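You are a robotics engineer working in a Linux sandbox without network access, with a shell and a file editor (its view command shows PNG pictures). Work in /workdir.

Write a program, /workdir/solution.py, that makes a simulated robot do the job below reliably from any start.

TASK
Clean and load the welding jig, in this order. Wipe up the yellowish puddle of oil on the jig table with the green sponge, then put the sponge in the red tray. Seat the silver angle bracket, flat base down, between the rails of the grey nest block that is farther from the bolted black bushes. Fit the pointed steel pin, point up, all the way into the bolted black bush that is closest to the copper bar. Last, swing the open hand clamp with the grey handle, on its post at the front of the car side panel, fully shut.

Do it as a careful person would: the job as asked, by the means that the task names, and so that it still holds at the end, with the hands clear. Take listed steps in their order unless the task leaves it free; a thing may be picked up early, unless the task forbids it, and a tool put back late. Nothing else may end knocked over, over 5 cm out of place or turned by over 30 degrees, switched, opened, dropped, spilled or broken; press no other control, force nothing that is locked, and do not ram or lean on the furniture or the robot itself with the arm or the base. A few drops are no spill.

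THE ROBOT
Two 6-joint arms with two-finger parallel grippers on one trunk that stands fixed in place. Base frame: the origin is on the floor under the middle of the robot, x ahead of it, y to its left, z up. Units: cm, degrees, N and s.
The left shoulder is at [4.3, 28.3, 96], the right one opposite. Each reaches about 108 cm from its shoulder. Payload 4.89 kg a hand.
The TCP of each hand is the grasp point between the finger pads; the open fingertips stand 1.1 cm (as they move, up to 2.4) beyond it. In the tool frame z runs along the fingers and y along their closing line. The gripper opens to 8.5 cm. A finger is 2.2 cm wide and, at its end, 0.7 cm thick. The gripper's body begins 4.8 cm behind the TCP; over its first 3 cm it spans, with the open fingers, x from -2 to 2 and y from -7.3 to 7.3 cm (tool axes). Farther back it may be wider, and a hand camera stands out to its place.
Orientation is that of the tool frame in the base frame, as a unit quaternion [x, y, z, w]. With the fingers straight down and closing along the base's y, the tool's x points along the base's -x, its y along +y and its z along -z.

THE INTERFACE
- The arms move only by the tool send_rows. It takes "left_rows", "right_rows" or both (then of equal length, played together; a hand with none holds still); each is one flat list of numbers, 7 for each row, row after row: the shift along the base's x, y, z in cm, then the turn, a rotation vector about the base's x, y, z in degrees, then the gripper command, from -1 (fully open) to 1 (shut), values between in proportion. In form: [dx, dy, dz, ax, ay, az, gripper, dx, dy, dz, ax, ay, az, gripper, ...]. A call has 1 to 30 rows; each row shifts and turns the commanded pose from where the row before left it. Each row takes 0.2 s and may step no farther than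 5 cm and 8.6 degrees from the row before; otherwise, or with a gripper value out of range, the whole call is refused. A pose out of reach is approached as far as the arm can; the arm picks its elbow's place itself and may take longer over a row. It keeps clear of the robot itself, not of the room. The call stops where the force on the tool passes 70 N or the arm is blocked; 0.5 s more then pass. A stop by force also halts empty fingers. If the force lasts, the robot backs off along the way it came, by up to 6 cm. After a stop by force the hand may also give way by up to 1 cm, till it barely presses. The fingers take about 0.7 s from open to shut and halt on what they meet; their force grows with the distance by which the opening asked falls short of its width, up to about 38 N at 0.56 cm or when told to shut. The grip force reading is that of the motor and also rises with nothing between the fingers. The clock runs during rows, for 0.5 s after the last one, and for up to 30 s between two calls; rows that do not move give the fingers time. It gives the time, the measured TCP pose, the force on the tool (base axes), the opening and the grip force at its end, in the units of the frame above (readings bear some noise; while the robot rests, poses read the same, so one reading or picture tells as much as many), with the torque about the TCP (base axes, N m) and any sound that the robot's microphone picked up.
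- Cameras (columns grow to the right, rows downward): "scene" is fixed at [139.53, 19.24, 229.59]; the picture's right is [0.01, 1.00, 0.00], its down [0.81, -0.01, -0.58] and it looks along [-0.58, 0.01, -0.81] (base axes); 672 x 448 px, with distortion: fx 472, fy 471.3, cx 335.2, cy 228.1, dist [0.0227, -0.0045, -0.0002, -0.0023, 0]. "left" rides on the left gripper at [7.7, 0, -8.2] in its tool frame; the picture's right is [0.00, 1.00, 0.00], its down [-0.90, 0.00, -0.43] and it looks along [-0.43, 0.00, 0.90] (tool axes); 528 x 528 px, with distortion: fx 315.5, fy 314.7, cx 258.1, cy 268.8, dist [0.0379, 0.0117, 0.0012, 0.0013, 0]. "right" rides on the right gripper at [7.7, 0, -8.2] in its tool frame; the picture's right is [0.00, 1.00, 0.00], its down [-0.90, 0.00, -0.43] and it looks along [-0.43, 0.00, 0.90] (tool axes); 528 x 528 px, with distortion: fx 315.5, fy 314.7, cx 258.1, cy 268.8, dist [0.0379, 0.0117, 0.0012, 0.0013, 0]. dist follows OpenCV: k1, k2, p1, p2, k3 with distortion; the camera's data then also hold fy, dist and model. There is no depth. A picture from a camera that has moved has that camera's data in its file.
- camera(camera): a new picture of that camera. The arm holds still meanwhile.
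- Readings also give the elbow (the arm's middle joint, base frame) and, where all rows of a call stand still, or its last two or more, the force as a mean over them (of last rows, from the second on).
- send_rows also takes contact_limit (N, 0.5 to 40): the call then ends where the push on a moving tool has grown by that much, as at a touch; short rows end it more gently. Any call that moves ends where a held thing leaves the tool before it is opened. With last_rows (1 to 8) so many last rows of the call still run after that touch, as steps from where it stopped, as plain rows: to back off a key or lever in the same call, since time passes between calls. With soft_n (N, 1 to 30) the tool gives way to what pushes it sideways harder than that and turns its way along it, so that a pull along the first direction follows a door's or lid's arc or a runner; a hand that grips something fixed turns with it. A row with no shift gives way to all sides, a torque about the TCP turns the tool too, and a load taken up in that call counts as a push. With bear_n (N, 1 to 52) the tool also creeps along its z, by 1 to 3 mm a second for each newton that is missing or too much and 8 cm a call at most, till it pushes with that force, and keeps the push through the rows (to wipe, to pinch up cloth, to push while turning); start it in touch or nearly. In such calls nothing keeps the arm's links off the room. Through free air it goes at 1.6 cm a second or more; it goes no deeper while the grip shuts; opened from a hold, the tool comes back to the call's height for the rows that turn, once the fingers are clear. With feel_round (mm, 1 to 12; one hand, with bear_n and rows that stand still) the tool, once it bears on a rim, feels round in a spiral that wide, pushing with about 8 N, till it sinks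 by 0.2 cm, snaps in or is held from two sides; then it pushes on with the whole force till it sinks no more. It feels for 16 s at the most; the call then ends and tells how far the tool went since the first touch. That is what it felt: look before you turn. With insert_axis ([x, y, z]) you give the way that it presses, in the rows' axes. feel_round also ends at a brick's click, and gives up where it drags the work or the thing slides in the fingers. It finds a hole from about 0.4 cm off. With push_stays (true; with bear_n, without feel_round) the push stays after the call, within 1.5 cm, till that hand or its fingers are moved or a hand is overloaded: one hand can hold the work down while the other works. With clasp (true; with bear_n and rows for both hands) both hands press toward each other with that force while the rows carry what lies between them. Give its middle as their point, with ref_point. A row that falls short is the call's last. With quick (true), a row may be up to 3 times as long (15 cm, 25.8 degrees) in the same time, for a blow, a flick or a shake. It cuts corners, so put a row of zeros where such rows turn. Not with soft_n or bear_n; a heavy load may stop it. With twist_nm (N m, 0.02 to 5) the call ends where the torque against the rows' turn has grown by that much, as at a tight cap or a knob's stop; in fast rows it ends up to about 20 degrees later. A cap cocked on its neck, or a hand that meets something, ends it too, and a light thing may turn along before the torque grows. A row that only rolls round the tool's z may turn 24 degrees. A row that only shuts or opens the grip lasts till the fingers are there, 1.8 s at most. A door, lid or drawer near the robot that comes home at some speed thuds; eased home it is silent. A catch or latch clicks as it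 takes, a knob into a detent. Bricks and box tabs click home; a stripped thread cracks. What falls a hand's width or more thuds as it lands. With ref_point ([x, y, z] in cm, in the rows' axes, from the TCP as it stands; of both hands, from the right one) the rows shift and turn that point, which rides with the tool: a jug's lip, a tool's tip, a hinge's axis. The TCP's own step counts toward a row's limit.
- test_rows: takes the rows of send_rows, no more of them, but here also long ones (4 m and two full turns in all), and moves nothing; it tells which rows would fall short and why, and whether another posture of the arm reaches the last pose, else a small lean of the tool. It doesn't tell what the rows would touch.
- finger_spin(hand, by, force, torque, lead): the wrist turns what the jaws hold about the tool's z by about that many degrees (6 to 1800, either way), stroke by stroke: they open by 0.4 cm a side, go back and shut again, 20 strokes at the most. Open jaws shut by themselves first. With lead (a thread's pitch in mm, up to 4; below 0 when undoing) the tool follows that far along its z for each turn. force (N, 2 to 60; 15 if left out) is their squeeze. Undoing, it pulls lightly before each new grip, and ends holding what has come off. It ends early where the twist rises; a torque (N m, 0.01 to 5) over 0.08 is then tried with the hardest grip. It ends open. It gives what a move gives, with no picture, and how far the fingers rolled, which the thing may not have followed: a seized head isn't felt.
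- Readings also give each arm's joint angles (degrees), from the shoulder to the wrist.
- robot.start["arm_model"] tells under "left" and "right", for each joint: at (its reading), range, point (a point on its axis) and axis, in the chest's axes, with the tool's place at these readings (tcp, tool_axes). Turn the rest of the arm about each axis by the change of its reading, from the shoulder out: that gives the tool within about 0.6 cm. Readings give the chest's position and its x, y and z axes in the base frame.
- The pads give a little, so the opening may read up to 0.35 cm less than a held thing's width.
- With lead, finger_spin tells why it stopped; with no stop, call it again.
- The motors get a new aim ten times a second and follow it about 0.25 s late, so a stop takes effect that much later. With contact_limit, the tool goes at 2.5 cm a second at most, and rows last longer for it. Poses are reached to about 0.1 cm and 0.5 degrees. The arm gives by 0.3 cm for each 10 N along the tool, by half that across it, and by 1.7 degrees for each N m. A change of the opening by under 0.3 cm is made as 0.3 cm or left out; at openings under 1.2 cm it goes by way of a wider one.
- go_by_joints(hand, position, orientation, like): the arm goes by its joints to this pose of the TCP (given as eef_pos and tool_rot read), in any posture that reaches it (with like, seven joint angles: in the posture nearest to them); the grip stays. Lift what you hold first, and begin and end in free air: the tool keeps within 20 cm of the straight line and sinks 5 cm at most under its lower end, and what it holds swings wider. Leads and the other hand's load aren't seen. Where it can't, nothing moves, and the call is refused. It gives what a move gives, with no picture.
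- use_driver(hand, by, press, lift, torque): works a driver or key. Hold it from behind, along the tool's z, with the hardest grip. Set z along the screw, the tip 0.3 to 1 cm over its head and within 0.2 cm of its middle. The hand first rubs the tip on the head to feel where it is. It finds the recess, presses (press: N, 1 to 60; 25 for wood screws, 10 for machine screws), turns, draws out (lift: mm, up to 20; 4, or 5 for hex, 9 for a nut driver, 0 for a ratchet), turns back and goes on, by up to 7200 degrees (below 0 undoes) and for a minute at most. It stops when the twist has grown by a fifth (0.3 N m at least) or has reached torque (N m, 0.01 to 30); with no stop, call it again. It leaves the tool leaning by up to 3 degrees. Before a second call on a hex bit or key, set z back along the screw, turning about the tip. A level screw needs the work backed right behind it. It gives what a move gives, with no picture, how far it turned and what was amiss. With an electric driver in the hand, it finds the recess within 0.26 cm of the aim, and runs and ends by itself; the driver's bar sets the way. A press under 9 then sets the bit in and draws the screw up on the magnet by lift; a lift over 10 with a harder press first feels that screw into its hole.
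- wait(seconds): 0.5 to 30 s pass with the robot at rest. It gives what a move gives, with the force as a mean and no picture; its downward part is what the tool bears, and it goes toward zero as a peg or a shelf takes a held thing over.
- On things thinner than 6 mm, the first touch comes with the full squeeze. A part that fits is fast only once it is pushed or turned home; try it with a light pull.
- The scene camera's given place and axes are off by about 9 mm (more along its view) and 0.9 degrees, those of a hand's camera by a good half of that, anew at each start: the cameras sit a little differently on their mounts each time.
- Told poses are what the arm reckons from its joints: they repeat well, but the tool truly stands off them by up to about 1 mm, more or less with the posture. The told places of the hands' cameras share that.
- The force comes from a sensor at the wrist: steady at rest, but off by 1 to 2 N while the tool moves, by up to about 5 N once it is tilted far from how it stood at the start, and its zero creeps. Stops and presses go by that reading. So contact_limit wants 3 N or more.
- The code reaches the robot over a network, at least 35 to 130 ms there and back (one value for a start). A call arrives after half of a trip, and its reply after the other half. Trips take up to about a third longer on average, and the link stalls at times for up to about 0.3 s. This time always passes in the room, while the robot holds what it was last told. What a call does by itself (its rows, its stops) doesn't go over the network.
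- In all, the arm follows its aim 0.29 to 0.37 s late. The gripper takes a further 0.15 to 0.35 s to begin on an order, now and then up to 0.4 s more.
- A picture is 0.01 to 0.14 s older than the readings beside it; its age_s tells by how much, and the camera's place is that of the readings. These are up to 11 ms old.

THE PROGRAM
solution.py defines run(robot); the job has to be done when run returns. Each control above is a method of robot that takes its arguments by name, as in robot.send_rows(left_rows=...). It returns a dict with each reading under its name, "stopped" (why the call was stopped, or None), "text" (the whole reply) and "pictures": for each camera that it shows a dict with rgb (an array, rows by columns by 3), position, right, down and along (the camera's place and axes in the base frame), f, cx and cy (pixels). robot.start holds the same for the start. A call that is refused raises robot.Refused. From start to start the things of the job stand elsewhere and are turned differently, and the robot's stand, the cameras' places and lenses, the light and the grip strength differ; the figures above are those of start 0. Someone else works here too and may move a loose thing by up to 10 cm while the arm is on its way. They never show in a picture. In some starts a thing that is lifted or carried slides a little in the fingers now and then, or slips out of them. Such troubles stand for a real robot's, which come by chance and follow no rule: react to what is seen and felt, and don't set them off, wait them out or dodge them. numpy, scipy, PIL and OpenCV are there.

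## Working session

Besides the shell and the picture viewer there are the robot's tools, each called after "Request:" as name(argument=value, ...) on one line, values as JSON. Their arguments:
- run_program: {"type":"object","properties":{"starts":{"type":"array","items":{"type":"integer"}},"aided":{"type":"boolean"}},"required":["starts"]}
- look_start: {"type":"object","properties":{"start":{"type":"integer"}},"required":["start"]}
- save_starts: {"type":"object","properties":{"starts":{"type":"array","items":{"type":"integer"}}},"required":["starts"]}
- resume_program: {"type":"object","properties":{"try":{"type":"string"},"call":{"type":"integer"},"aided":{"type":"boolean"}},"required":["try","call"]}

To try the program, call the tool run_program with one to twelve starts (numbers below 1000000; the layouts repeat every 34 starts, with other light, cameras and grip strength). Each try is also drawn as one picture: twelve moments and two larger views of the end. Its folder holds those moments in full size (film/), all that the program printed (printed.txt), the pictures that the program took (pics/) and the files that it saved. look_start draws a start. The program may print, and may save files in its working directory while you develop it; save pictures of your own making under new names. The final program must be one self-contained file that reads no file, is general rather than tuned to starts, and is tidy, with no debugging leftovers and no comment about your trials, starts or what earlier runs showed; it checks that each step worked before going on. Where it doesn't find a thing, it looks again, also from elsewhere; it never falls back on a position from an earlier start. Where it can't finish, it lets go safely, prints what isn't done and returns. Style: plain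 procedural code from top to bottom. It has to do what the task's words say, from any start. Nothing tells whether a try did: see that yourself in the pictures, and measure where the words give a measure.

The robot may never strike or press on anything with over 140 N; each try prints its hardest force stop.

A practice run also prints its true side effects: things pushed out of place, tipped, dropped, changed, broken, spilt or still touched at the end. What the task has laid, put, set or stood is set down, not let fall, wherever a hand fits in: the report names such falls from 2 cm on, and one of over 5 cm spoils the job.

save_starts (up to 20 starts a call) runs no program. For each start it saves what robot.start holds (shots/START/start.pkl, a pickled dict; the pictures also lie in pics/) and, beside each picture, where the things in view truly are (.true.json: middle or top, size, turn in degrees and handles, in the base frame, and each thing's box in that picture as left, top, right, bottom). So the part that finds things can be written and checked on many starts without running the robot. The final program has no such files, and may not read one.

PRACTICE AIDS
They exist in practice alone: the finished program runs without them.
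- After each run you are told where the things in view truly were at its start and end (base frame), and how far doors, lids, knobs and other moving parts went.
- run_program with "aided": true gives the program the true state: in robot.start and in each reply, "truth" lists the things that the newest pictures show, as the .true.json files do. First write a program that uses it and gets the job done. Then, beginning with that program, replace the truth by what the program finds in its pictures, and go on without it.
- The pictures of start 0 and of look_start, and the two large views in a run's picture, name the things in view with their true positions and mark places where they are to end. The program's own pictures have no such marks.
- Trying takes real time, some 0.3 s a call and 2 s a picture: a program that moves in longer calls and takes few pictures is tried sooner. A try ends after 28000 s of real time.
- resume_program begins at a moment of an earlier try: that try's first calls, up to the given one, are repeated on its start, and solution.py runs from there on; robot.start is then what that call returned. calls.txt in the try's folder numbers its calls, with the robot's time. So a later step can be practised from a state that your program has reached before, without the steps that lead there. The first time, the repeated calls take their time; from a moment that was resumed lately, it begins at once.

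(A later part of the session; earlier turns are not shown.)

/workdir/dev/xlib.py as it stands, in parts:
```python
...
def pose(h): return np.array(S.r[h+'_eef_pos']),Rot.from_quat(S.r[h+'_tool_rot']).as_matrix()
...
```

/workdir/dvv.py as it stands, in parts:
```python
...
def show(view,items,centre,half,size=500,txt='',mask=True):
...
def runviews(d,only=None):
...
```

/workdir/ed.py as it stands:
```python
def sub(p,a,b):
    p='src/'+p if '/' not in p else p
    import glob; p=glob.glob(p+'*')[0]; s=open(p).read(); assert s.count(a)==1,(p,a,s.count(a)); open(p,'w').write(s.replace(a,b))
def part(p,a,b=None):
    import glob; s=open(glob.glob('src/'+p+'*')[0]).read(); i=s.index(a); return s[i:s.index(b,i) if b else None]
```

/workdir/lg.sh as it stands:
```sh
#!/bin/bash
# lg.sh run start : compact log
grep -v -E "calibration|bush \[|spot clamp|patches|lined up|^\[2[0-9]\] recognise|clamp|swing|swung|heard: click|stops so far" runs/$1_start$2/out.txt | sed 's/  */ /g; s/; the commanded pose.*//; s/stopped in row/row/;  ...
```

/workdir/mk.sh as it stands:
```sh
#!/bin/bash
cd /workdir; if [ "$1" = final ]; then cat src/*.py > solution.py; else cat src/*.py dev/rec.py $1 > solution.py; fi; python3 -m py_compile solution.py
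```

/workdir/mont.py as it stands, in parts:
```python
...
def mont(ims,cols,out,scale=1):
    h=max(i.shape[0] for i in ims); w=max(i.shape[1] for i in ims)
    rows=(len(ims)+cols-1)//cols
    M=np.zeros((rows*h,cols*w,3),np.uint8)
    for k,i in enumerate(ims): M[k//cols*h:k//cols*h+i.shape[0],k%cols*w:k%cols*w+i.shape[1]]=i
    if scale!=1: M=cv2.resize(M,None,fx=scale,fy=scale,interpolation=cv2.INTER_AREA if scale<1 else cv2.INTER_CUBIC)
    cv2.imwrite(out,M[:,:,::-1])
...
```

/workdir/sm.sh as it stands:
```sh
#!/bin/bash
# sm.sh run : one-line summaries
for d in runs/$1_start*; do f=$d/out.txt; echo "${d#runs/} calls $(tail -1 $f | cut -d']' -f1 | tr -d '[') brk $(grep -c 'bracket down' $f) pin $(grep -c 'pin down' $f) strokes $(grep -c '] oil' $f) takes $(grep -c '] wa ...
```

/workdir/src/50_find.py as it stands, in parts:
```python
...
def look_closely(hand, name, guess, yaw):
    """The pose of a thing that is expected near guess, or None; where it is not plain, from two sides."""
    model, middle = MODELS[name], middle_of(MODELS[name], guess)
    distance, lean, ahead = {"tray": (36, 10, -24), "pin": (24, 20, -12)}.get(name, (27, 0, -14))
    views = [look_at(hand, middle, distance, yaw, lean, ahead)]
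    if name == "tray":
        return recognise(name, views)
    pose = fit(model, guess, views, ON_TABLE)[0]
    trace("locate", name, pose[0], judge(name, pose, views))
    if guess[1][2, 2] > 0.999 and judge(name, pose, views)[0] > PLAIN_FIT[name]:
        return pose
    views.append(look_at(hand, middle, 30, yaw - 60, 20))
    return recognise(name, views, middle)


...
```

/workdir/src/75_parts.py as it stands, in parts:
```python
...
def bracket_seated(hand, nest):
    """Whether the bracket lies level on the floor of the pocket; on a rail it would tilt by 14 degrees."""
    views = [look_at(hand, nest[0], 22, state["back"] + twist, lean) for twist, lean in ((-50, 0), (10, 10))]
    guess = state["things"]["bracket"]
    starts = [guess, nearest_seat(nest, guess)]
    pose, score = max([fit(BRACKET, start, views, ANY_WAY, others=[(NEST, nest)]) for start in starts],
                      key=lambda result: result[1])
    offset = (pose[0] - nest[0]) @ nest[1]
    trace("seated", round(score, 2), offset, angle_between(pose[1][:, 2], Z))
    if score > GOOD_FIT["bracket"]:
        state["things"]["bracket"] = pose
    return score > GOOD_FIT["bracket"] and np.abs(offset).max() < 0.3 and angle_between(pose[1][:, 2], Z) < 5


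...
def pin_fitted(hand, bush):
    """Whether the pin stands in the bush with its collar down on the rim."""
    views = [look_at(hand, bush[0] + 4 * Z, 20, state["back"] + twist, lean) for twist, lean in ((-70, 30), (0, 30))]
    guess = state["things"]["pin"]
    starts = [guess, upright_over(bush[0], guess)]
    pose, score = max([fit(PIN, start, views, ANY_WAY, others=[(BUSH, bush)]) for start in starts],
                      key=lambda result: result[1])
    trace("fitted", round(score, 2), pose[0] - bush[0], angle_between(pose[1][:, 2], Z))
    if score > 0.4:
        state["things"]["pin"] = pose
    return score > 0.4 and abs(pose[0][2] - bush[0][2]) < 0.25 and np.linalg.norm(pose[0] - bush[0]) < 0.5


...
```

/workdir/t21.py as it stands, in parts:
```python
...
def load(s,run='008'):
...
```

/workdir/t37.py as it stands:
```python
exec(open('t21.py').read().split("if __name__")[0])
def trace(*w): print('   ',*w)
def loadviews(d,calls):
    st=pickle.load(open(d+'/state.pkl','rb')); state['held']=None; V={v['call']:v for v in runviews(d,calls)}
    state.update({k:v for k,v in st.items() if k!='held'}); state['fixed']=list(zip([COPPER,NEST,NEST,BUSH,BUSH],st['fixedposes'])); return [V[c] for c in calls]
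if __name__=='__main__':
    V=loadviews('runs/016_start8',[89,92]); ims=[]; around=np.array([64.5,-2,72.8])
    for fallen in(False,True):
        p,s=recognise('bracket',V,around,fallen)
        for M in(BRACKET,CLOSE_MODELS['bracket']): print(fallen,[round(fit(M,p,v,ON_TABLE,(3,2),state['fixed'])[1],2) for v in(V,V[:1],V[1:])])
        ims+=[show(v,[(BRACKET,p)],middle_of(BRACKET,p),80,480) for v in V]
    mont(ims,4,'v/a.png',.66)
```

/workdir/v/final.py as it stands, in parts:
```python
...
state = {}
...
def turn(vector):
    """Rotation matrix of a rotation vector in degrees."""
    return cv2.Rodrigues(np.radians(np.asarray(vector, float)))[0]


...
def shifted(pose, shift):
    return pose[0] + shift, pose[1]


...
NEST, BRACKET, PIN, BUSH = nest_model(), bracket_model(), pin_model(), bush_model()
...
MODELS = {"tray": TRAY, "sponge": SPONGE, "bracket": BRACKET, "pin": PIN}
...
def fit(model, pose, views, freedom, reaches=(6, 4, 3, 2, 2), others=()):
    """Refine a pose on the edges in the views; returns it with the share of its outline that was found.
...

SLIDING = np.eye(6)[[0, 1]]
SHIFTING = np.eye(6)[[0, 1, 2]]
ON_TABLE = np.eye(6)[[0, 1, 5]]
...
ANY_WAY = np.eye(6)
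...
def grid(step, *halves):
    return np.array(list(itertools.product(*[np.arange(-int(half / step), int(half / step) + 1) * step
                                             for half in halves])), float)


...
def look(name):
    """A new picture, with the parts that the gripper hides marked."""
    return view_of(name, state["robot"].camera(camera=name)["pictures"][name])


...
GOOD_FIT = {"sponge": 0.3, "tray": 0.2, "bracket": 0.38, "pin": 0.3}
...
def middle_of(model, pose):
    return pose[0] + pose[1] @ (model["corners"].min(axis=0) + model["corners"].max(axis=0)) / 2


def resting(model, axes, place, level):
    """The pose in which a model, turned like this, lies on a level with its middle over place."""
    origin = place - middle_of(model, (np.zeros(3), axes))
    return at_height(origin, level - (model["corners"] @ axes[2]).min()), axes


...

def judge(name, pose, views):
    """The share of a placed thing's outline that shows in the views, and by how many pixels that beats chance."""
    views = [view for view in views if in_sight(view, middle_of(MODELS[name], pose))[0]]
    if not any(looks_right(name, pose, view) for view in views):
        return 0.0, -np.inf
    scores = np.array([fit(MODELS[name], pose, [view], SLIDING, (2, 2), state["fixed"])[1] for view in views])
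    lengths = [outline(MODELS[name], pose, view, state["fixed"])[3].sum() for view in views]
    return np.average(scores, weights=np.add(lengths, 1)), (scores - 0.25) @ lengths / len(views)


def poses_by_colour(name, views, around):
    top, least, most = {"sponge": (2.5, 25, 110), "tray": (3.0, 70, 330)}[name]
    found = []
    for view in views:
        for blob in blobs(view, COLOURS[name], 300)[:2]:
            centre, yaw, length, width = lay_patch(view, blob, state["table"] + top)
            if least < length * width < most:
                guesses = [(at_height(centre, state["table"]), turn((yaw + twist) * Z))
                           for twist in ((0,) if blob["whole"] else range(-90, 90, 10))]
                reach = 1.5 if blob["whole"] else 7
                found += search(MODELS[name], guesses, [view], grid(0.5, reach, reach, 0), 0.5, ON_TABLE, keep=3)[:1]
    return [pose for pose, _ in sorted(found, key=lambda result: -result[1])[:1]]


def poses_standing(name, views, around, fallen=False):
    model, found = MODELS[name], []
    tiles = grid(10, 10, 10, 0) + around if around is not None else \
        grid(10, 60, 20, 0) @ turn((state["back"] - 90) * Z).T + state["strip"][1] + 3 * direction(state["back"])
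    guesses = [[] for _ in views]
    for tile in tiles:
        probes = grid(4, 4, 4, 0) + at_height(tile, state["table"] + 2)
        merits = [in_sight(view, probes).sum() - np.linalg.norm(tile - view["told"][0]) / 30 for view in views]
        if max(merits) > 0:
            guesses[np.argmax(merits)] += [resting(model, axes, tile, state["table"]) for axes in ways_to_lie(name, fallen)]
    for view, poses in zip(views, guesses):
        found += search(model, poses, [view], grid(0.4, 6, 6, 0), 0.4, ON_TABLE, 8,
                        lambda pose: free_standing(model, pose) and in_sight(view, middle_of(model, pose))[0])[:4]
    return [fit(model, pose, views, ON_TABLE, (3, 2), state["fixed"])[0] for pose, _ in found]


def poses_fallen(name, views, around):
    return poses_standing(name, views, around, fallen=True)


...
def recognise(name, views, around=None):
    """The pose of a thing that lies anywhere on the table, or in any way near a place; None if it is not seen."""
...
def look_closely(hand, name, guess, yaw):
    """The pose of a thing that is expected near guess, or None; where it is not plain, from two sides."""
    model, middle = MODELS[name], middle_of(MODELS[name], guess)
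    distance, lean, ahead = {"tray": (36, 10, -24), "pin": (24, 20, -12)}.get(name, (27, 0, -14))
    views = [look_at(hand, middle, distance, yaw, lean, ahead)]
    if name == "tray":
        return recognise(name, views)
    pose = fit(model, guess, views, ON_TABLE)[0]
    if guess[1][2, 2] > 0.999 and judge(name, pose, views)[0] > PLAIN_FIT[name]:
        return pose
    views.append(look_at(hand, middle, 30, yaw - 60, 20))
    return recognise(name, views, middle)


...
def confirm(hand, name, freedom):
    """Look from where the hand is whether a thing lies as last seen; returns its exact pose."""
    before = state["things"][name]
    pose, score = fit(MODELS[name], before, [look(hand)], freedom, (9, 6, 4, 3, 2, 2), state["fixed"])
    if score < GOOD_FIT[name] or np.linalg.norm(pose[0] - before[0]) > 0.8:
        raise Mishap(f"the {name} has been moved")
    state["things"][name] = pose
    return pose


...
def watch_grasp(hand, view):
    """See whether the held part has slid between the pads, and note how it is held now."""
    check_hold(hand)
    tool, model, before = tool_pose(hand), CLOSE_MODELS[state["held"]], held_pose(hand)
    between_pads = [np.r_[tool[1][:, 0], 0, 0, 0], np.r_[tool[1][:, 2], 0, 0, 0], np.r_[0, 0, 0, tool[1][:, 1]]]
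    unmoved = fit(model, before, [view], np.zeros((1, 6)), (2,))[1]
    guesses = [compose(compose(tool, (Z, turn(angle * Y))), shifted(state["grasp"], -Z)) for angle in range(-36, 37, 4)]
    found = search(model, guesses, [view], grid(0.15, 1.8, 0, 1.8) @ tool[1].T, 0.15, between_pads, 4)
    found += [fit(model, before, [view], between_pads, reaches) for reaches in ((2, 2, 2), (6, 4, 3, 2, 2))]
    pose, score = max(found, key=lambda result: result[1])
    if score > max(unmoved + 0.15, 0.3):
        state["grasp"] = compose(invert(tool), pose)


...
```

```bash
cd /workdir && python3 - <<'E'
from ed import *
sub('50','if score < GOOD_FIT[name] or np.linalg.norm','if score < 0.7 * GOOD_FIT[name] or np.linalg.norm')
sub('50','trace("locate", name, pose[0], judge(name, pose, views))','trace("locate", name, pose[0], judge(name, pose, views)[0])')
E
for s in 32 30; do ./lg.sh 017 $s | grep -v -E "truth held|in hand|nest " | sed 's/(np.float64(\([0-9.]\{4\}\).*/\1/' | tail -n +5 | head -120; done;  cat > t48.py <<'E'
exec(open('t37.py').read().split("if __name__=='__main__':\n    V=load")[0])
V=loadviews('runs/017_start8',[209,212,273,276]); p=resting(PIN,turn(132.3*Z)@turn(97*Y),np.array([81.6,-14.58,0]),71.02)
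mont([show(v,[(PIN,fit(PIN,p,[v],ON_TABLE,(9,6,4,3,2))[0])],middle_of(PIN,p),130,330) for v in V],4,'v/a.png',1)
E
python3 t48.py
```

```text
[42] FAULT move sponge [64.22 -9.19 70.9 ] [ 69.49 -14.88 70.9 ]
[49] still sponge [-0.11 -0.29 0. ] 0.06
[53] locate sponge [63.94 -9.47 70.9 ] (0.0, -inf)
[56] recognise sponge poses_by_colour 166 0.72 [ 69.48 -15.09 72.6 ] 0
[60] still sponge [-0.02 0. 0. ] 0.86
[63] still sponge [-0.03 0.03 0. ] 0.84
[67] FAULT drop sponge [67.62 -5.95 75.53]
[75] locate sponge [67.34 -6.13 70.9 ] 0.50
[79] still sponge [ 0.02 -0.12 0. ] 0.86
[82] still sponge [0.01 0.04 0. ] 0.84
[96] oil [] 1.0
[99] recognise tray poses_by_colour 900 0.61 [39.51 29.73 72.4 ] 0
[102] locate sponge [64.25 10.16 70.93] 0.63
[103] way sponge True lean 0.46 0.0 yaw 82.74 134.94 6.6 54.39
[106] still sponge [-0.06 -0.11 0. ] 0.66
[110] still sponge [-0.03 -0.17 0. ] 0.61
[114] tray before [-0.03 -0.09 0. ] 0.47
[121] recognise tray poses_by_colour 998 0.62 [39.51 29.73 72.4 ] 0
[121] sponge in tray [4.71 3.27 3. ]
[124] locate bracket [74.94 1.44 70.9 ] 0.57
[125] way bracket True lean 15.0 15.0 yaw 45.05 45.07 8.0 36.88
[128] still bracket [-0.08 -0.06 0. ] 0.59
[132] still bracket [-0.05 -0.01 0. ] 0.6
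[134] gripped [ 0.06 -0.02 0. ] 0.63
[136] STOP: row 7 (right hand): the held thing left the tool
[142] locate bracket [71.1 13.87 70.9 ] 0.05
[145] recognise bracket poses_standing 356 0.59 [72.9 8.02 72.7 ] 0
[146] way bracket True lean 15.0 15.0 yaw 45.04 45.07 8.0 36.86
[149] still bracket [-0.09 -0.02 0. ] 0.6
[152] still bracket [-0.06 -0. 0. ] 0.61
[154] gripped [ 0.02 -0.01 0. ] 0.65
[156] STOP: row 5 (right hand): the held thing left the tool
[162] locate bracket [70.52 15.9 70.9 ] 0.11
[165] recognise bracket poses_standing 364 0.6 [72.21 10.45 72.7 ] 0
[165] recognise bracket poses_standing 364 0.6 [72.22 10.45 72.7 ] 0
[166] way bracket True lean 15.0 15.0 yaw 46.67 45.07 8.0 36.85
[169] still bracket [-0.04 0.02 0. ] 0.61
[172] still bracket [-0.04 -0.03 0. ] 0.62
[174] gripped [ 0. -0. 0.] 0.63
[175] STOP: row 3 (right hand): the held thing left the tool
[181] locate bracket [72.23 10.52 70.9 ] 0.59
[182] way bracket True lean 15.0 15.0 yaw 44.26 45.07 8.0 36.85
[185] still bracket [-0.06 -0.07 0. ] 0.62
[188] still bracket [-0.06 -0.02 0. ] 0.59
[190] gripped [ 0.04 -0.03 0. ] 0.61
[204] bracket down [0. 0. 0.] 0.0
[213] seated 0.65 [-0.03 -0.11 -0.12] 0.84
[216] locate pin [83.41 -9.88 70.9 ] 0.61
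[217] way pin True lean 48.0 48.0 yaw 167.54 -132.79 1.8 15.48
[220] still pin [ 0.03 -0.03 0. ] 0.81
[223] still pin [0.04 0. 0. ] 0.8
[225] gripped [-0. 0. 0.] 0.78
[227] FAULT drop pin [103.36 -15.04 77.65]
[235] locate pin [ 99.49 -14.76 70.9 ] (0.0, -inf)
[238] recognise pin poses_fallen 47 0.45 [101.61 -17.56 72.11] 97
[239] way pin True lean 45.0 52.0 yaw -134.38 0.0 1.8 24.78
[242] still pin [-0.3 0.39 0. ] 0.53
[246] still pin [-0. 0.03 0. ] 0.37
[248] gripped [-0.11 0.3 0. ] 0.29
[251] bush 0.59 [-0.04 0.04 0. ]
[253] FAULT drop pin [103.64 -12.57 76.12]
[261] locate pin [103.78 -16.12 70.9 ] (0.0, -inf)
[264] recognise pin poses_fallen 60 0.45 [ 97.04 -16.07 72.11] 97
[265] way pin True lean 45.0 52.0 yaw -119.11 -0.0 1.8 24.78
[268] still pin [0.01 0.1 0. ] 0.46
[272] still pin [-0.06 0.07 0. ] 0.6
[274] gripped [0.08 0.02 0. ] 0.48
[277] bush 0.57 [ 0.05 -0.04 0. ]
[290] pin down [0. 0. 0.] 1.98
[291] pin home 0.04
[300] fitted 0.67 [ 0.09 -0.05 -0.1 ] 0.33
[49] oil [] 1.0
[52] recognise tray poses_by_colour 1259 0.77 [ 44.07 -11.95 72.5 ] 0
[55] locate sponge [ 43.39 -31.18 71.02] 0.76
[56] way sponge True lean 0.46 0.0 yaw -14.37 -90.02 6.6 22.12
[59] still sponge [0.01 0.06 0. ] 0.91
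[63] still sponge [ 0. -0.02 0. ] 0.63
[66] FAULT slide sponge [ 0.45 0. -0.25] 9.0
[68] tray before [ 0.02 -0.02 0. ] 0.57
[75] recognise tray poses_by_colour 1152 0.69 [ 44.07 -12.03 72.5 ] 0
[75] sponge in tray [5.17 3.42 3. ]
[78] locate bracket [ 49.03 -57.02 71. ] 0.59
[80] TRUTH moved gusset bracket [ 49. -57. 72.8] [ 45.8 -55.5 72.8] -86.0 0
[81] TRUTH moved gusset bracket [ 45.8 -55.5 72.8] [ 44.3 -54.8 72.8] -83.0 0
[82] still bracket [0.09 0.09 0. ] 0.07
[86] locate bracket [ 49.28 -56.95 71. ] 0.10
[89] recognise bracket poses_standing 449 0.66 [ 44.21 -54.76 72.8 ] 0
[89] recognise bracket poses_standing 449 0.66 [ 44.21 -54.76 72.8 ] 0
[90] way bracket True lean 15.0 15.0 yaw 6.82 -0.09 8.0 16.5
[93] still bracket [0.08 0.04 0. ] 0.7
[97] still bracket [ 0.06 -0.05 0. ] 0.55
[99] gripped [0. 0.02 0. ] 0.51
[110] bracket down [0. 0. 0.] 1.17
[115] bracket down [0. 0. 0.] 1.23
[126] bracket down [0.06 0.06 0. ] -0.01
[135] seated 0.71 [-0.03 -0.04 -0.02] 1.87
[138] locate pin [ 47.06 -71.03 71. ] 0.69
[139] way pin True lean 40.0 40.0 yaw 179.73 179.66 1.8 21.05
[142] still pin [-0.11 0.04 0. ] 0.89
[146] still pin [-0.02 -0.03 0. ] 0.82
[148] gripped [ 0. -0.07 0. ] 0.77
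[151] bush 0.66 [0.07 0.05 0. ]
[164] pin down [0. 0. 0.] 2.77
[175] pin down [0. 0. 0.] 2.28
[176] pin home 0.15
[185] fitted 0.74 [0.07 0.16 0.01] 0.62
```

View /workdir/v/a.png

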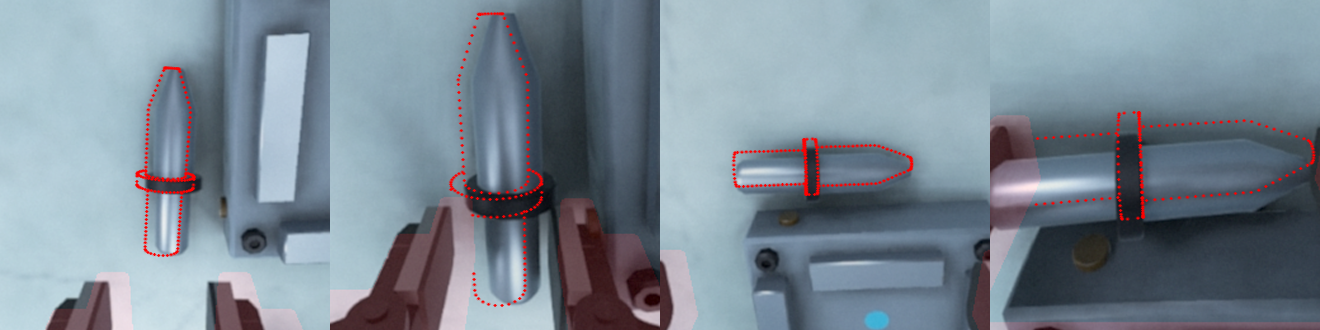

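```bash
cd /workdir && cat > e7.py <<'E'
from ed import *
sub('50','def judge(','''def refit(model, pose, views, freedom):
    """The best of the fits that start at and around a pose; a single fit may settle on a shadow or a glint."""
    starts = [shifted(pose, shift) for shift in grid(0.35, 0.35, 0.35, 0)]
    return best_of([fit(model, start, views, freedom, (6, 4, 3, 2, 2), state["fixed"]) for start in starts])


def judge(''')
sub('50','''    return [fit(model, pose, views, ON_TABLE, (3, 2), state["fixed"])[0] for pose, _ in found]
''','''    places = np.array([middle_of(model, pose) for pose, _ in found])
    return [refit(model, pose, views, ON_TABLE)[0] for k, (pose, score) in enumerate(found)
            if score > 0.2 and not any(np.linalg.norm(places[k] - places[j]) < 0.5 and found[j][0][1][:, 0] @ pose[1][:, 0] > 0.99 for j in range(k))]
''')
sub('50','pose, score = fit(MODELS[name], before, [look(hand)], freedom, (9, 6, 4, 3, 2, 2), state["fixed"])','pose, score = refit(MODELS[name], before, [look(hand)], freedom)')
sub('20','SLIDING = np.eye(6)','''def best_of(results):
    return max(results, key=lambda result: result[1])


SLIDING = np.eye(6)''')
E
python3 e7.py; cat > t48.py <<'E'
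exec(open('t37.py').read().split("if __name__=='__main__':\n    V=load")[0])
V=loadviews('runs/017_start8',[209,212,273,276]); p=resting(PIN,turn(132.3*Z)@turn(97*Y),np.array([81.6,-14.58,0]),71.02); ims=[]
for v in V:
    t=time.time(); q,s=refit(PIN,p,[v],ON_TABLE); print(middle_of(PIN,q),s,time.time()-t); ims.append(show(v,[(PIN,q)],middle_of(PIN,p),130,330))
for calls in([196,199],[217,220],[239,242],[174,177]):
    V=loadviews('runs/017_start8',calls); t=time.time(); q=recognise('pin',V,np.array([83,-17,72.])); print(time.time()-t,[t['centre'] for n,t in V[0]['truth'].items() if 'locating' in n]); ims.append(show(V[0],[(PIN,q)],middle_of(PIN,q),100,330))
mont(ims,4,'v/a.png',1)
E
python3 t48.py
```

```text
[ 81.92 -14.35  72.24] 0.565264608202697 0.49594879150390625
[ 81.98 -14.41  72.24] 0.5723700940632296 0.5056941509246826
[ 81.93 -14.3   72.24] 0.5799647456750209 0.563793420791626
[ 81.93 -14.23  72.24] 0.5384027984178912 0.6137285232543945
    recognise pin poses_fallen 64 0.5005776505687538 [ 81.93 -14.32  72.24] 97
7.115525245666504 [[81.9, -14.4, 72.2]]
    recognise pin poses_fallen 71 0.5262537408584873 [ 81.91 -14.29  72.24] 97
10.73247766494751 [[81.9, -14.4, 72.2]]
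    recognise pin poses_fallen 73 0.5345462609118036 [ 81.94 -14.32  72.24] 97
12.184030294418335 [[81.9, -14.4, 72.2]]
    recognise pin poses_fallen 99 0.5712268931622606 [ 77.94 -18.82  72.24] 97
11.270479440689087 [[77.9, -18.8, 72.2]]
```

```bash
cd /workdir && cat > e8.py <<'E'
from ed import *
sub('50',part('50','    places = np.array([middle_of(model, pose) for pose, _ in found])','def poses_fallen'),'''    return [fit(model, pose, views, ON_TABLE, (3, 2), state["fixed"])[0] for pose, _ in found]


''')
sub('50',part('50','    starts = [shifted(pose, shift) for shift in grid(0.35','def judge'),'''    results = []
    for shift in sorted(grid(0.35, 0.35, 0.35, 0), key=np.linalg.norm):
        results.append(fit(model, shifted(pose, shift), views, freedom, (6, 4, 3, 2, 2), state["fixed"]))
        if results[-1][1] > 0.55:
            break
    return best_of(results)


''')
sub('50','''    return recognise(name, views, middle)
''','''    pose = recognise(name, views, middle)
    return pose and refit(model, pose, views, ON_TABLE)[0]
''')
sub('50','''    pose = fit(model, guess, views, ON_TABLE)[0]
''','''    pose = refit(model, guess, views, ON_TABLE)[0]
''')
sub('60','''    pose, score = max(found, key=lambda result: result[1])
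''','''    pose, score = best_of(found)
''')
sub('75','''    pose, score = max([fit(BRACKET, start, views, ANY_WAY, others=[(NEST, nest)]) for start in starts],
                      key=lambda result: result[1])
''','''    pose, score = best_of([fit(BRACKET, start, views, ANY_WAY, others=[(NEST, nest)]) for start in starts])
''')
sub('75','''    pose, score = max([fit(PIN, start, views, ANY_WAY, others=[(BUSH, bush)]) for start in starts],
                      key=lambda result: result[1])
''','''    pose, score = best_of([fit(PIN, start, views, ANY_WAY, others=[(BUSH, bush)]) for start in starts])
''')
sub('50','''    return [pose for pose, _ in sorted(found, key=lambda result: -result[1])[:1]]
''','''    return [best_of(found)[0]] if found else []
''')
E
python3 e8.py; ./mk.sh
```

```text
(no output)
```

Request:
run_program(starts=[34,44,49,62,67,92], aided=true)

```text
start 34: the program ran to its end; ended at 278 s after 193 calls; force stops 0; side effects: none; picture: runs/018_start34/film.png
truly, at the start (base frame, cm): scouring sponge middle [53.7, -5.7, 72.6]; shim tray middle [29.0, 33.2, 72.5], turned -45.0 degrees; gusset bracket middle [64.3, 4.9, 72.8], turned -45.0 degrees; left bracket nest top [57.3, 27.6, 74.0], turned -45.0 degrees; locating pin middle [72.8, -6.4, 75.0], turned -45.0 degrees; left pin bush top [95.5, -13.4, 71.0], turned -45.0 degrees; front middle hand clamp middle [45.2, 55.1, 125.0], turned to 75.0 degrees (shut 0.0, open 75.0)
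truly, at the end (base frame, cm): scouring sponge middle [29.3, 33.2, 73.0]; shim tray middle [29.0, 33.2, 72.5], turned -45.0 degrees; gusset bracket middle [57.3, 27.5, 75.8], turned -45.0 degrees; left bracket nest top [57.3, 27.6, 74.0], turned -45.0 degrees; locating pin middle [95.5, -13.4, 75.0], turned -45.0 degrees; left pin bush top [95.5, -13.4, 71.0], turned -45.0 degrees; front middle hand clamp middle [50.4, 60.3, 119.5], turned to -0.0 degrees (shut 0.0, open 75.0)
truly, parts that move: front middle hand clamp turns from 0 (shut) to 75 (open) degrees: 75 at the start, -0 to 75 on the way, -0 at the end; front left hand clamp turns from 0 (shut) to 75 (open) degrees: -0 at the start, -0 to -0 on the way, -0 at the end
The job is done.
ok cpu 30

start 44: the program ran to its end; ended at 236 s after 168 calls; force stops 0; side effects: none; picture: runs/018_start44/film.png
truly, at the start (base frame, cm): scouring sponge middle [53.7, -12.7, 72.6]; shim tray middle [29.0, 26.2, 72.5], turned -45.0 degrees; gusset bracket middle [64.3, -2.1, 72.8], turned -45.0 degrees; left bracket nest top [57.3, 20.5, 74.0], turned -45.0 degrees; locating pin middle [72.8, -13.4, 75.0], turned -45.0 degrees; left pin bush top [95.5, -20.5, 71.0], turned -45.0 degrees; front middle hand clamp middle [45.2, 48.1, 125.0], turned to 75.0 degrees (shut 0.0, open 75.0)
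truly, at the end (base frame, cm): scouring sponge middle [29.1, 26.3, 73.0]; shim tray middle [29.0, 26.2, 72.5], turned -45.0 degrees; gusset bracket middle [57.3, 20.5, 75.8], turned -45.0 degrees; left bracket nest top [57.3, 20.5, 74.0], turned -45.0 degrees; locating pin middle [95.5, -20.4, 75.0], turned -45.0 degrees; left pin bush top [95.5, -20.5, 71.0], turned -45.0 degrees; front middle hand clamp middle [50.4, 53.2, 119.5], turned to -0.0 degrees (shut 0.0, open 75.0)
truly, parts that move: front middle hand clamp turns from 0 (shut) to 75 (open) degrees: 75 at the start, -0 to 75 on the way, -0 at the end; front left hand clamp turns from 0 (shut) to 75 (open) degrees: -0 at the start, -0 to -0 on the way, -0 at the end
The job is done.
ok cpu 26

start 49: the program ran to its end; ended at 267 s after 187 calls; force stops 0; side effects: none; picture: runs/018_start49/film.png
truly, at the start (base frame, cm): scouring sponge middle [57.3, -9.2, 72.6]; shim tray middle [32.5, 29.7, 72.5], turned -45.0 degrees; gusset bracket middle [67.9, 1.4, 72.8], turned -45.0 degrees; left bracket nest top [60.8, 24.0, 74.0], turned -45.0 degrees; locating pin middle [76.4, -9.9, 75.0], turned -45.0 degrees; left pin bush top [99.0, -17.0, 71.0], turned -45.0 degrees; front middle hand clamp middle [48.8, 51.6, 125.0], turned to 75.0 degrees (shut 0.0, open 75.0)
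truly, at the end (base frame, cm): scouring sponge middle [32.6, 29.7, 73.0]; shim tray middle [32.5, 29.7, 72.5], turned -45.0 degrees; gusset bracket middle [60.8, 24.0, 75.8], turned -45.0 degrees; left bracket nest top [60.8, 24.0, 74.0], turned -45.0 degrees; locating pin middle [99.0, -16.9, 75.0], turned -46.0 degrees; left pin bush top [99.0, -17.0, 71.0], turned -45.0 degrees; front middle hand clamp middle [53.9, 56.7, 119.5], turned to -0.0 degrees (shut 0.0, open 75.0)
truly, parts that move: front middle hand clamp turns from 0 (shut) to 75 (open) degrees: 75 at the start, -0 to 75 on the way, -0 at the end; front left hand clamp turns from 0 (shut) to 75 (open) degrees: -0 at the start, -0 to -0 on the way, -0 at the end
The job is done.
ok cpu 36

start 62: the program ran to its end; ended at 253 s after 180 calls; force stops 0; side effects: none; picture: runs/018_start62/film.png
truly, at the start (base frame, cm): scouring sponge middle [34.0, -57.0, 72.6]; shim tray middle [44.0, -12.0, 72.5], turned -90.0 degrees; gusset bracket middle [49.0, -57.0, 72.8], turned -90.0 degrees; left bracket nest top [60.0, -36.0, 74.0], turned -90.0 degrees; locating pin middle [47.0, -71.0, 75.0], turned -90.0 degrees; left pin bush top [58.0, -92.0, 71.0], turned -90.0 degrees; front middle hand clamp middle [71.0, -8.0, 125.0], turned to 75.0 degrees (shut 0.0, open 75.0); front left hand clamp middle [78.4, 29.7, 119.4], turned to -0.0 degrees (shut 0.0, open 75.0)
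truly, at the end (base frame, cm): scouring sponge middle [44.0, -11.9, 73.0]; shim tray middle [44.0, -12.0, 72.5], turned -90.0 degrees; gusset bracket middle [59.9, -36.0, 75.8], turned -90.0 degrees; left bracket nest top [60.0, -36.0, 74.0], turned -90.0 degrees; locating pin middle [57.9, -92.0, 75.0], turned -88.0 degrees; left pin bush top [58.0, -92.0, 71.0], turned -90.0 degrees; front middle hand clamp middle [78.3, -8.0, 119.5], turned to -0.0 degrees (shut 0.0, open 75.0); front left hand clamp middle [78.4, 29.7, 119.4], turned to -0.0 degrees (shut 0.0, open 75.0)
truly, parts that move: front middle hand clamp turns from 0 (shut) to 75 (open) degrees: 75 at the start, -0 to 75 on the way, -0 at the end; front left hand clamp turns from 0 (shut) to 75 (open) degrees: -0 at the start, -0 to -0 on the way, -0 at the end
The job is done.
ok cpu 32

start 67: the program ran to its end; ended at 260 s after 155 calls; force stops 0; side effects: none; picture: runs/018_start67/film.png
truly, at the start (base frame, cm): scouring sponge middle [64.3, -9.2, 72.6]; shim tray middle [39.6, 29.7, 72.5], turned -45.0 degrees; gusset bracket middle [75.0, 1.4, 72.8], turned -45.0 degrees; left bracket nest top [67.9, 24.0, 74.0], turned -45.0 degrees; locating pin middle [83.4, -9.9, 75.0], turned -45.0 degrees; left pin bush top [106.1, -17.0, 71.0], turned -45.0 degrees; front middle hand clamp middle [55.8, 51.6, 125.0], turned to 75.0 degrees (shut 0.0, open 75.0)
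truly, at the end (base frame, cm): scouring sponge middle [39.7, 29.8, 73.0]; shim tray middle [39.6, 29.7, 72.5], turned -45.0 degrees; gusset bracket middle [67.9, 24.1, 75.8], turned -45.0 degrees; left bracket nest top [67.9, 24.0, 74.0], turned -45.0 degrees; locating pin middle [106.1, -17.0, 75.0], turned 14.0 degrees; left pin bush top [106.1, -17.0, 71.0], turned -45.0 degrees; front middle hand clamp middle [61.0, 56.7, 119.5], turned to -0.0 degrees (shut 0.0, open 75.0)
truly, parts that move: front middle hand clamp turns from 0 (shut) to 75 (open) degrees: 75 at the start, -0 to 75 on the way, -0 at the end; front left hand clamp turns from 0 (shut) to 75 (open) degrees: -0 at the start, -0 to -0 on the way, -0 at the end
The job is done.
ok cpu 42

start 92: the program ran to its end; ended at 317 s after 209 calls; force stops 0; side effects: none; picture: runs/018_start92/film.png
truly, at the start (base frame, cm): scouring sponge middle [57.3, -2.1, 72.6]; shim tray middle [32.5, 36.8, 72.5], turned -45.0 degrees; gusset bracket middle [67.9, 8.5, 72.8], turned -45.0 degrees; left bracket nest top [60.8, 31.1, 74.0], turned -45.0 degrees; locating pin middle [76.4, -2.8, 75.0], turned -45.0 degrees; left pin bush top [99.0, -9.9, 71.0], turned -45.0 degrees; front middle hand clamp middle [48.8, 58.7, 125.0], turned to 75.0 degrees (shut 0.0, open 75.0)
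truly, at the end (base frame, cm): scouring sponge middle [32.8, 36.6, 73.0]; shim tray middle [32.5, 36.8, 72.5], turned -45.0 degrees; gusset bracket middle [60.8, 31.2, 75.8], turned -45.0 degrees; left bracket nest top [60.8, 31.1, 74.0], turned -45.0 degrees; locating pin middle [99.1, -9.9, 75.0], turned -18.0 degrees; left pin bush top [99.0, -9.9, 71.0], turned -45.0 degrees; front middle hand clamp middle [53.9, 63.8, 119.5], turned to -0.0 degrees (shut 0.0, open 75.0)
truly, parts that move: front middle hand clamp turns from 0 (shut) to 75 (open) degrees: 75 at the start, -0 to 75 on the way, -0 at the end; front left hand clamp turns from 0 (shut) to 75 (open) degrees: -0 at the start, -0 to -0 on the way, -0 at the end
The job is done.
ok cpu 50
```

```bash
cd /workdir; ./sm.sh 018; for s in 34 44 49 62 67 92; do echo == $s; grep -E "calibration|oil|patches|bracket down|pin down|pin home|seated|fitted|clamp|swung|TRUTH|STOP|TEXT" runs/018_start$s/out.txt | sed 's/  */ /g' | cut -c1-130 | grep -v -E "spot clamp|heard: click|stops so far"; done
```

```text
018_start34 calls 193 brk 6 pin 1 strokes 1 takes 3 moved 0 left 0 stops 0 | The job is done. ok cpu 30 
018_start44 calls 168 brk 1 pin 1 strokes 1 takes 3 moved 0 left 0 stops 0 | The job is done. ok cpu 26 
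018_start49 calls 187 brk 1 pin 4 strokes 1 takes 3 moved 6 left 0 stops 0 | The job is done. ok cpu 36 
018_start62 calls 180 brk 1 pin 1 strokes 1 takes 4 moved 0 left 1 stops 1 | The job is done. ok cpu 32 
018_start67 calls 155 brk 1 pin 1 strokes 1 takes 3 moved 0 left 0 stops 0 | The job is done. ok cpu 42 
018_start92 calls 209 brk 2 pin 1 strokes 1 takes 5 moved 0 left 1 stops 1 | The job is done. ok cpu 50 
== 34
[21] calibration [-0.08 0.48 0.01 -0.56 0.19 -0.21] [57.32 27.53 74.11 85.61 -0.82 74.1 ] 9 0.01
[24] patches [([45.0, 14.3], 30), ([45.3, 14.2], 42)]
[49] oil [] 1.0
[95] bracket down [0. 0. 0.] 0.64
[103] bracket down [0. 0. 0.] 1.3
[109] bracket down [0.06 0.06 0. ] 1.36
[117] bracket down [-0.06 0.06 0. ] 1.33
[124] bracket down [-0.06 -0.06 0. ] 1.29
[130] bracket down [ 0.06 -0.06 0. ] 0.14
[139] seated 0.75 [-0.06 -0.05 -0.06] 1.55
[164] pin down [0. 0. 0.] 2.07
[165] pin home 0.03
[174] fitted 0.76 [-0.02 0.09 0.06] 0.09
[181] clamp [ 45.27 55.07 117.57] 34.24 135.13 0.66
[193] clamp after 109.3 0.62
== 44
[27] calibration [ 0.29 -0.26 -0.27 -0.01 0.28 -0.32] [57.24 20.67 74.04 85.54 -7.63 74.06] 10 0.02
[30] patches [([45.3, 7.4], 41), ([46.1, 6.8], 30)]
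[55] oil [] 1.0
[101] bracket down [0. 0. 0.] 0.03
[110] seated 0.73 [-0.04 -0.1 -0.07] 2.39
[139] pin down [0. 0. 0.] 2.02
[140] pin home -0.0
[149] fitted 0.72 [0.1 0.05 0.01] 0.35
[156] clamp [ 45.05 48.07 117.62] 34.39 135.36 0.62
[168] clamp after 109.47 0.62
== 49
[21] calibration [ 0.26 -0.49 -0.31 -0.42 -0.01 -0.27] [60.8 24.06 74.01 89.13 -4.23 74. ] 9 0.01
[24] patches [([48.9, 10.7], 41), ([48.8, 10.7], 42)]
[45] TRUTH moved scouring sponge [57.1 8.9 72.6] [57. 8.9 73.7] None None
[46] TRUTH moved scouring sponge [57. 8.9 73.7] [57. 8.9 79.8] None None
[48] TRUTH moved scouring sponge [57. 8.9 79.9] [53.3 14.4 89.1] None None
[49] oil [] 1.0
[51] TRUTH moved scouring sponge [53.3 14.4 89. ] [36.2 29.8 97.2] None None
[54] TRUTH moved scouring sponge [36.2 29.7 97.1] [59.3 9.9 87.3] None None
[57] TEXT: heard: thud
[57] TRUTH moved scouring sponge [59.3 9.9 87.4] [51.7 4.4 72.6] None None
[97] bracket down [0. 0. 0.] 0.02
[106] seated 0.71 [-0.07 -0.06 -0.05] 2.4
[134] pin down [0. 0. 0.] 2.86
[140] pin down [0. 0. 0.] 2.88
[151] pin down [0.06 0.06 0. ] 3.08
[158] pin down [-0.06 0.06 0. ] 2.26
[159] pin home 0.19
[168] fitted 0.7 [0.04 0.1 0.01] 0.09
[175] clamp [ 48.72 51.71 117.56] 34.44 134.76 0.63
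[187] clamp after 109.27 0.62
== 62
[27] calibration [0.85 0.14 0.33 0.14 0.67 0.06] [ 59.94 -35.96 74.06 59.94 -75.98 74.06] 9 0.01
[30] patches [([42.1, -37.0], 42)]
[54] oil [] 1.0
[93] STOP: stopped in row 2 (right hand): the held thing left the tool; the commanded pose is now the measured one
[119] bracket down [0. 0. 0.] 0.11
[128] seated 0.71 [-0.02 -0.07 -0.1 ] 2.88
[151] pin down [0. 0. 0.] 2.27
[152] pin home 0.23
[161] fitted 0.72 [-0.06 -0.05 -0.02] 0.57
[168] clamp [ 70.98 -7.93 117.61] 34.19 90.22 0.64
[180] clamp after 108.8 0.66
== 67
[21] calibration [0.33 0.21 0.53 0.06 0.27 0.21] [67.88 24.04 74.08 96.12 -4.27 74.07] 9 0.02
[24] patches [([55.9, 10.7], 41), ([55.8, 10.8], 42)]
[49] oil [] 1.0
[93] bracket down [0. 0. 0.] 0.01
[102] seated 0.73 [-0.02 -0.05 -0.07] 1.3
[126] pin down [0. 0. 0.] 2.15
[127] pin home -0.18
[136] fitted 0.71 [ 0.1 -0.02 0.01] 0.71
[143] clamp [ 55.72 51.57 117.4 ] 34.77 135.11 0.62
[155] clamp after 109.52 0.6
== 92
[21] calibration [ 0.11 0.1 0.28 -0.33 -0.06 -0.02] [60.82 31.15 74.13 89.13 2.88 74.12] 9 0.01
[24] patches [([48.8, 17.8], 41), ([48.8, 17.9], 42)]
[48] oil [] 1.0
[94] bracket down [0. 0. 0.] 1.17
[101] bracket down [0. 0. 0.] 0.0
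[110] seated 0.71 [ 0.07 -0.04 0.06] 1.6
[126] STOP: stopped in row 6 (right hand): the held thing left the tool; the commanded pose is now the measured one
[180] pin down [0. 0. 0.] 2.24
[181] pin home 0.06
[190] fitted 0.72 [-0.03 0.01 0.05] 0.13
[197] clamp [ 48.8 58.73 117.56] 34.25 135.06 0.66
[209] clamp after 109.28 0.62
```

View /workdir/runs/018_start92/film.png

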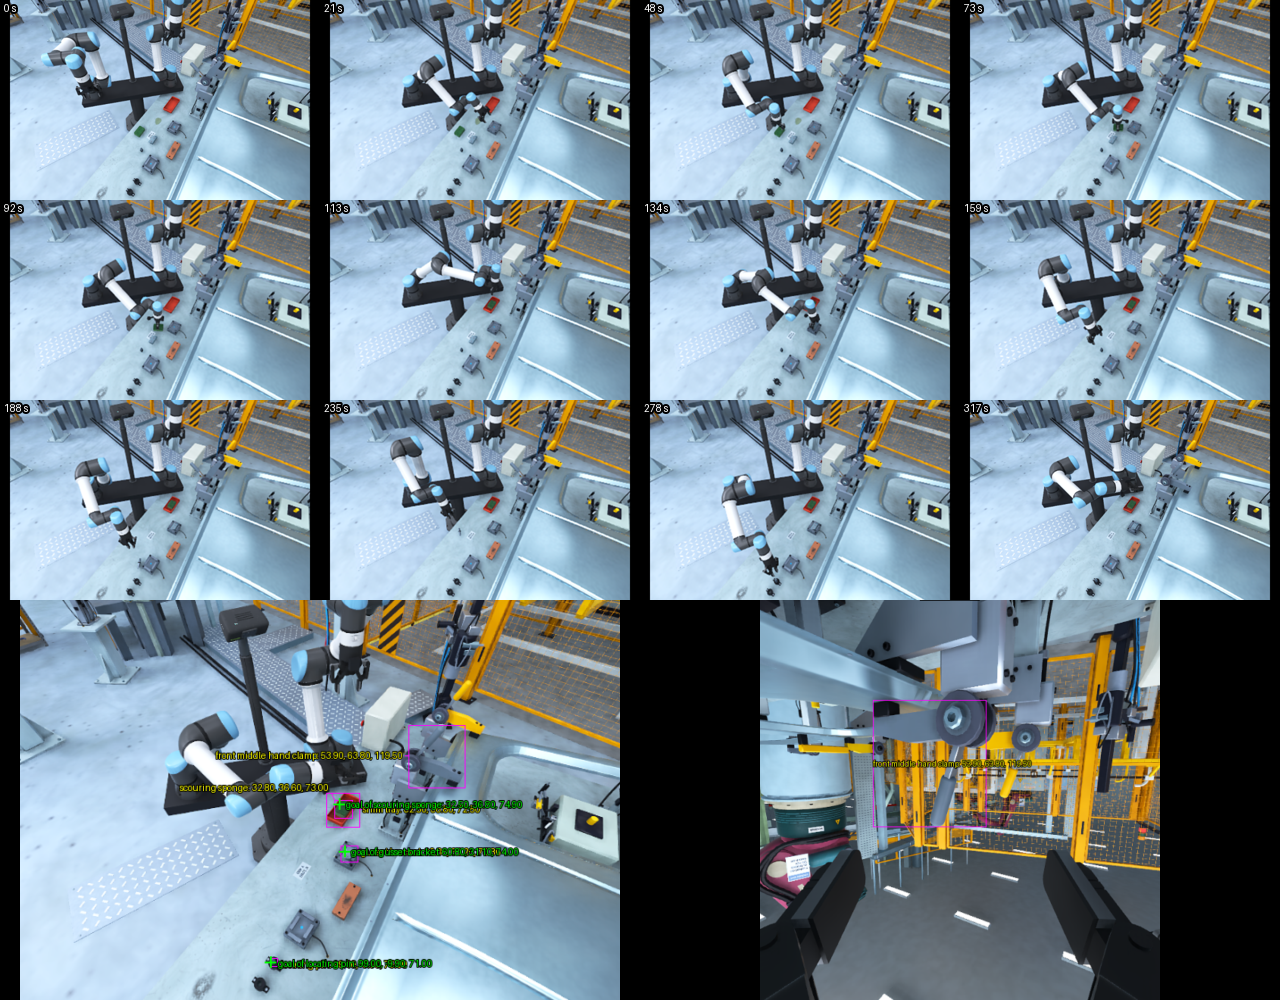

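```bash
cd /workdir && python3 - <<'E' | cut -c1-220
import pickle,numpy as np
np.set_printoptions(precision=2,suppress=True)
for d,a,b in(('runs/018_start49',35,48),('runs/018_start34',35,48)):
  log=pickle.load(open(d+'/log.pkl','rb')); print(d)
  for i in range(a,b):
    k,kw,r=log[i]
    if 'right_eef_pos' in r:
        rows=np.reshape(kw['right_rows'],(-1,7)); print(i,len(rows),rows.sum(0)[:3],np.array(r['right_eef_pos']),r['right_gripper_width'],r['right_grasp_force'],np.array(r['right_contact_force']),[(t['centre'],t.get('size')) for t in r.get('truth',[]) if 'sponge' in t['name']])
    else: print(i,k)
E
cat > t49.py <<'E'
exec(open('t37.py').read().split("if __name__=='__main__':\n    V=load")[0])
V=loadviews('runs/018_start49',[34,49,52]) if 0 else runviews('runs/018_start49',range(30,56))
mont([v['rgb'].astype(np.uint8) for v in V][:6],3,'v/a.png',.8); print([v['call'] for v in V])
E
python3 t49.py
```

```text
runs/018_start49
35 camera
36 1 [0. 0. 0.] [57.4  -9.19 74.5 ] 4.36 7.8 [-0.7  0.   4.2] [([57.3, -9.2, 72.6], None)]
37 test_rows
38 3 [0.  0.  4.2] [57.36 -9.21 78.52] 4.32 5.8 [-0.3  0.5 -0.7] [([57.3, -9.1, 76.1], None)]
39 9 [ 0.13 17.87  0.56] [57.38  8.73 79.07] 4.32 5.1 [-0.2  0.  -0.1] [([57.4, 8.8, 76.6], None)]
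40 1 [ 0.    0.   -3.26] [57.39  8.72 75.75] 4.32 5.6 [-0.2 -0.2 -0.1] [([57.4, 8.8, 73.3], None)]
41 7 [ 0.   0.  -2.5] [57.43  8.77 74.84] 4.32 6.8 [-0.6  0.5  2.1] [([57.5, 8.8, 72.7], None)]
42 18 [-16.86   4.59   0.  ] [40.66 13.33 74.16] 4.36 8.2 [ 2.9 -0.6  6.5] [([40.9, 13.3, 72.6], None)]
43 18 [16.87 -4.65  0.  ] [57.24  8.77 74.13] 4.36 8.0 [-3.4  1.5  7.2] [([57.1, 8.9, 72.6], None)]
44 1 [0. 0. 0.] [57.19  8.75 74.26] 7.05 0.0 [-0.3  0.3  0. ] [([57.1, 8.9, 72.6], None)]
45 2 [ 0.03 -0.01  3.  ] [57.39  8.7  76.89] 7.05 0.0 [-0.6  0.3 -0.2] [([57.0, 8.9, 73.7], None)]
46 3 [0.   0.   6.32] [57.47  8.71 83.17] 7.05 0.1 [-0.6 -0.2  0.3] [([57.0, 8.9, 79.8], None)]
47 test_rows
runs/018_start34
35 camera
36 1 [0. 0. 0.] [53.89 -5.71 74.64] 4.44 6.5 [-0.3  0.3  4.9] [([53.8, -5.6, 72.6], None)]
37 test_rows
38 3 [0.  0.  4.2] [53.85 -5.73 78.61] 4.35 5.3 [-0.2  0.3 -0.2] [([53.7, -5.7, 76.0], None)]
39 10 [ 0.16 18.1   0.56] [54.04 12.4  79.15] 4.35 4.5 [-0.2  0.   0.1] [([54.0, 12.5, 76.6], None)]
40 1 [ 0.   -0.   -3.26] [54.01 12.39 75.92] 4.35 5.1 [-0.1  0.2  0.5] [([54.0, 12.5, 73.4], None)]
41 7 [ 0.   0.  -2.5] [54.06 12.43 74.93] 4.4 6.1 [-0.2  0.4  2.4] [([54.0, 12.5, 72.7], None)]
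42 18 [-16.87   4.52   0.  ] [37.23 16.9  74.39] 4.44 7.2 [ 2.9 -0.6  6.4] [([37.4, 16.9, 72.6], None)]
43 18 [16.79 -4.68  0.  ] [53.72 12.27 74.31] 4.44 7.7 [-3.5  0.9  7.2] [([53.5, 12.4, 72.6], None)]
44 1 [0. 0. 0.] [53.75 12.24 74.29] 7.04 0.1 [-0.4  0.4  0.3] [([53.6, 12.4, 72.6], None)]
45 1 [ 0.03 -0.01  3.  ] [53.84 12.17 77.02] 7.04 0.1 [-0.2  0.   0.2] [([53.6, 12.4, 72.6], None)]
46 3 [0.   0.   6.24] [53.85 12.17 83.26] 7.04 0.1 [0.3 0.3 0.3] [([53.6, 12.4, 72.6], None)]
47 test_rows
[31, 35, 49, 52, 55]
```

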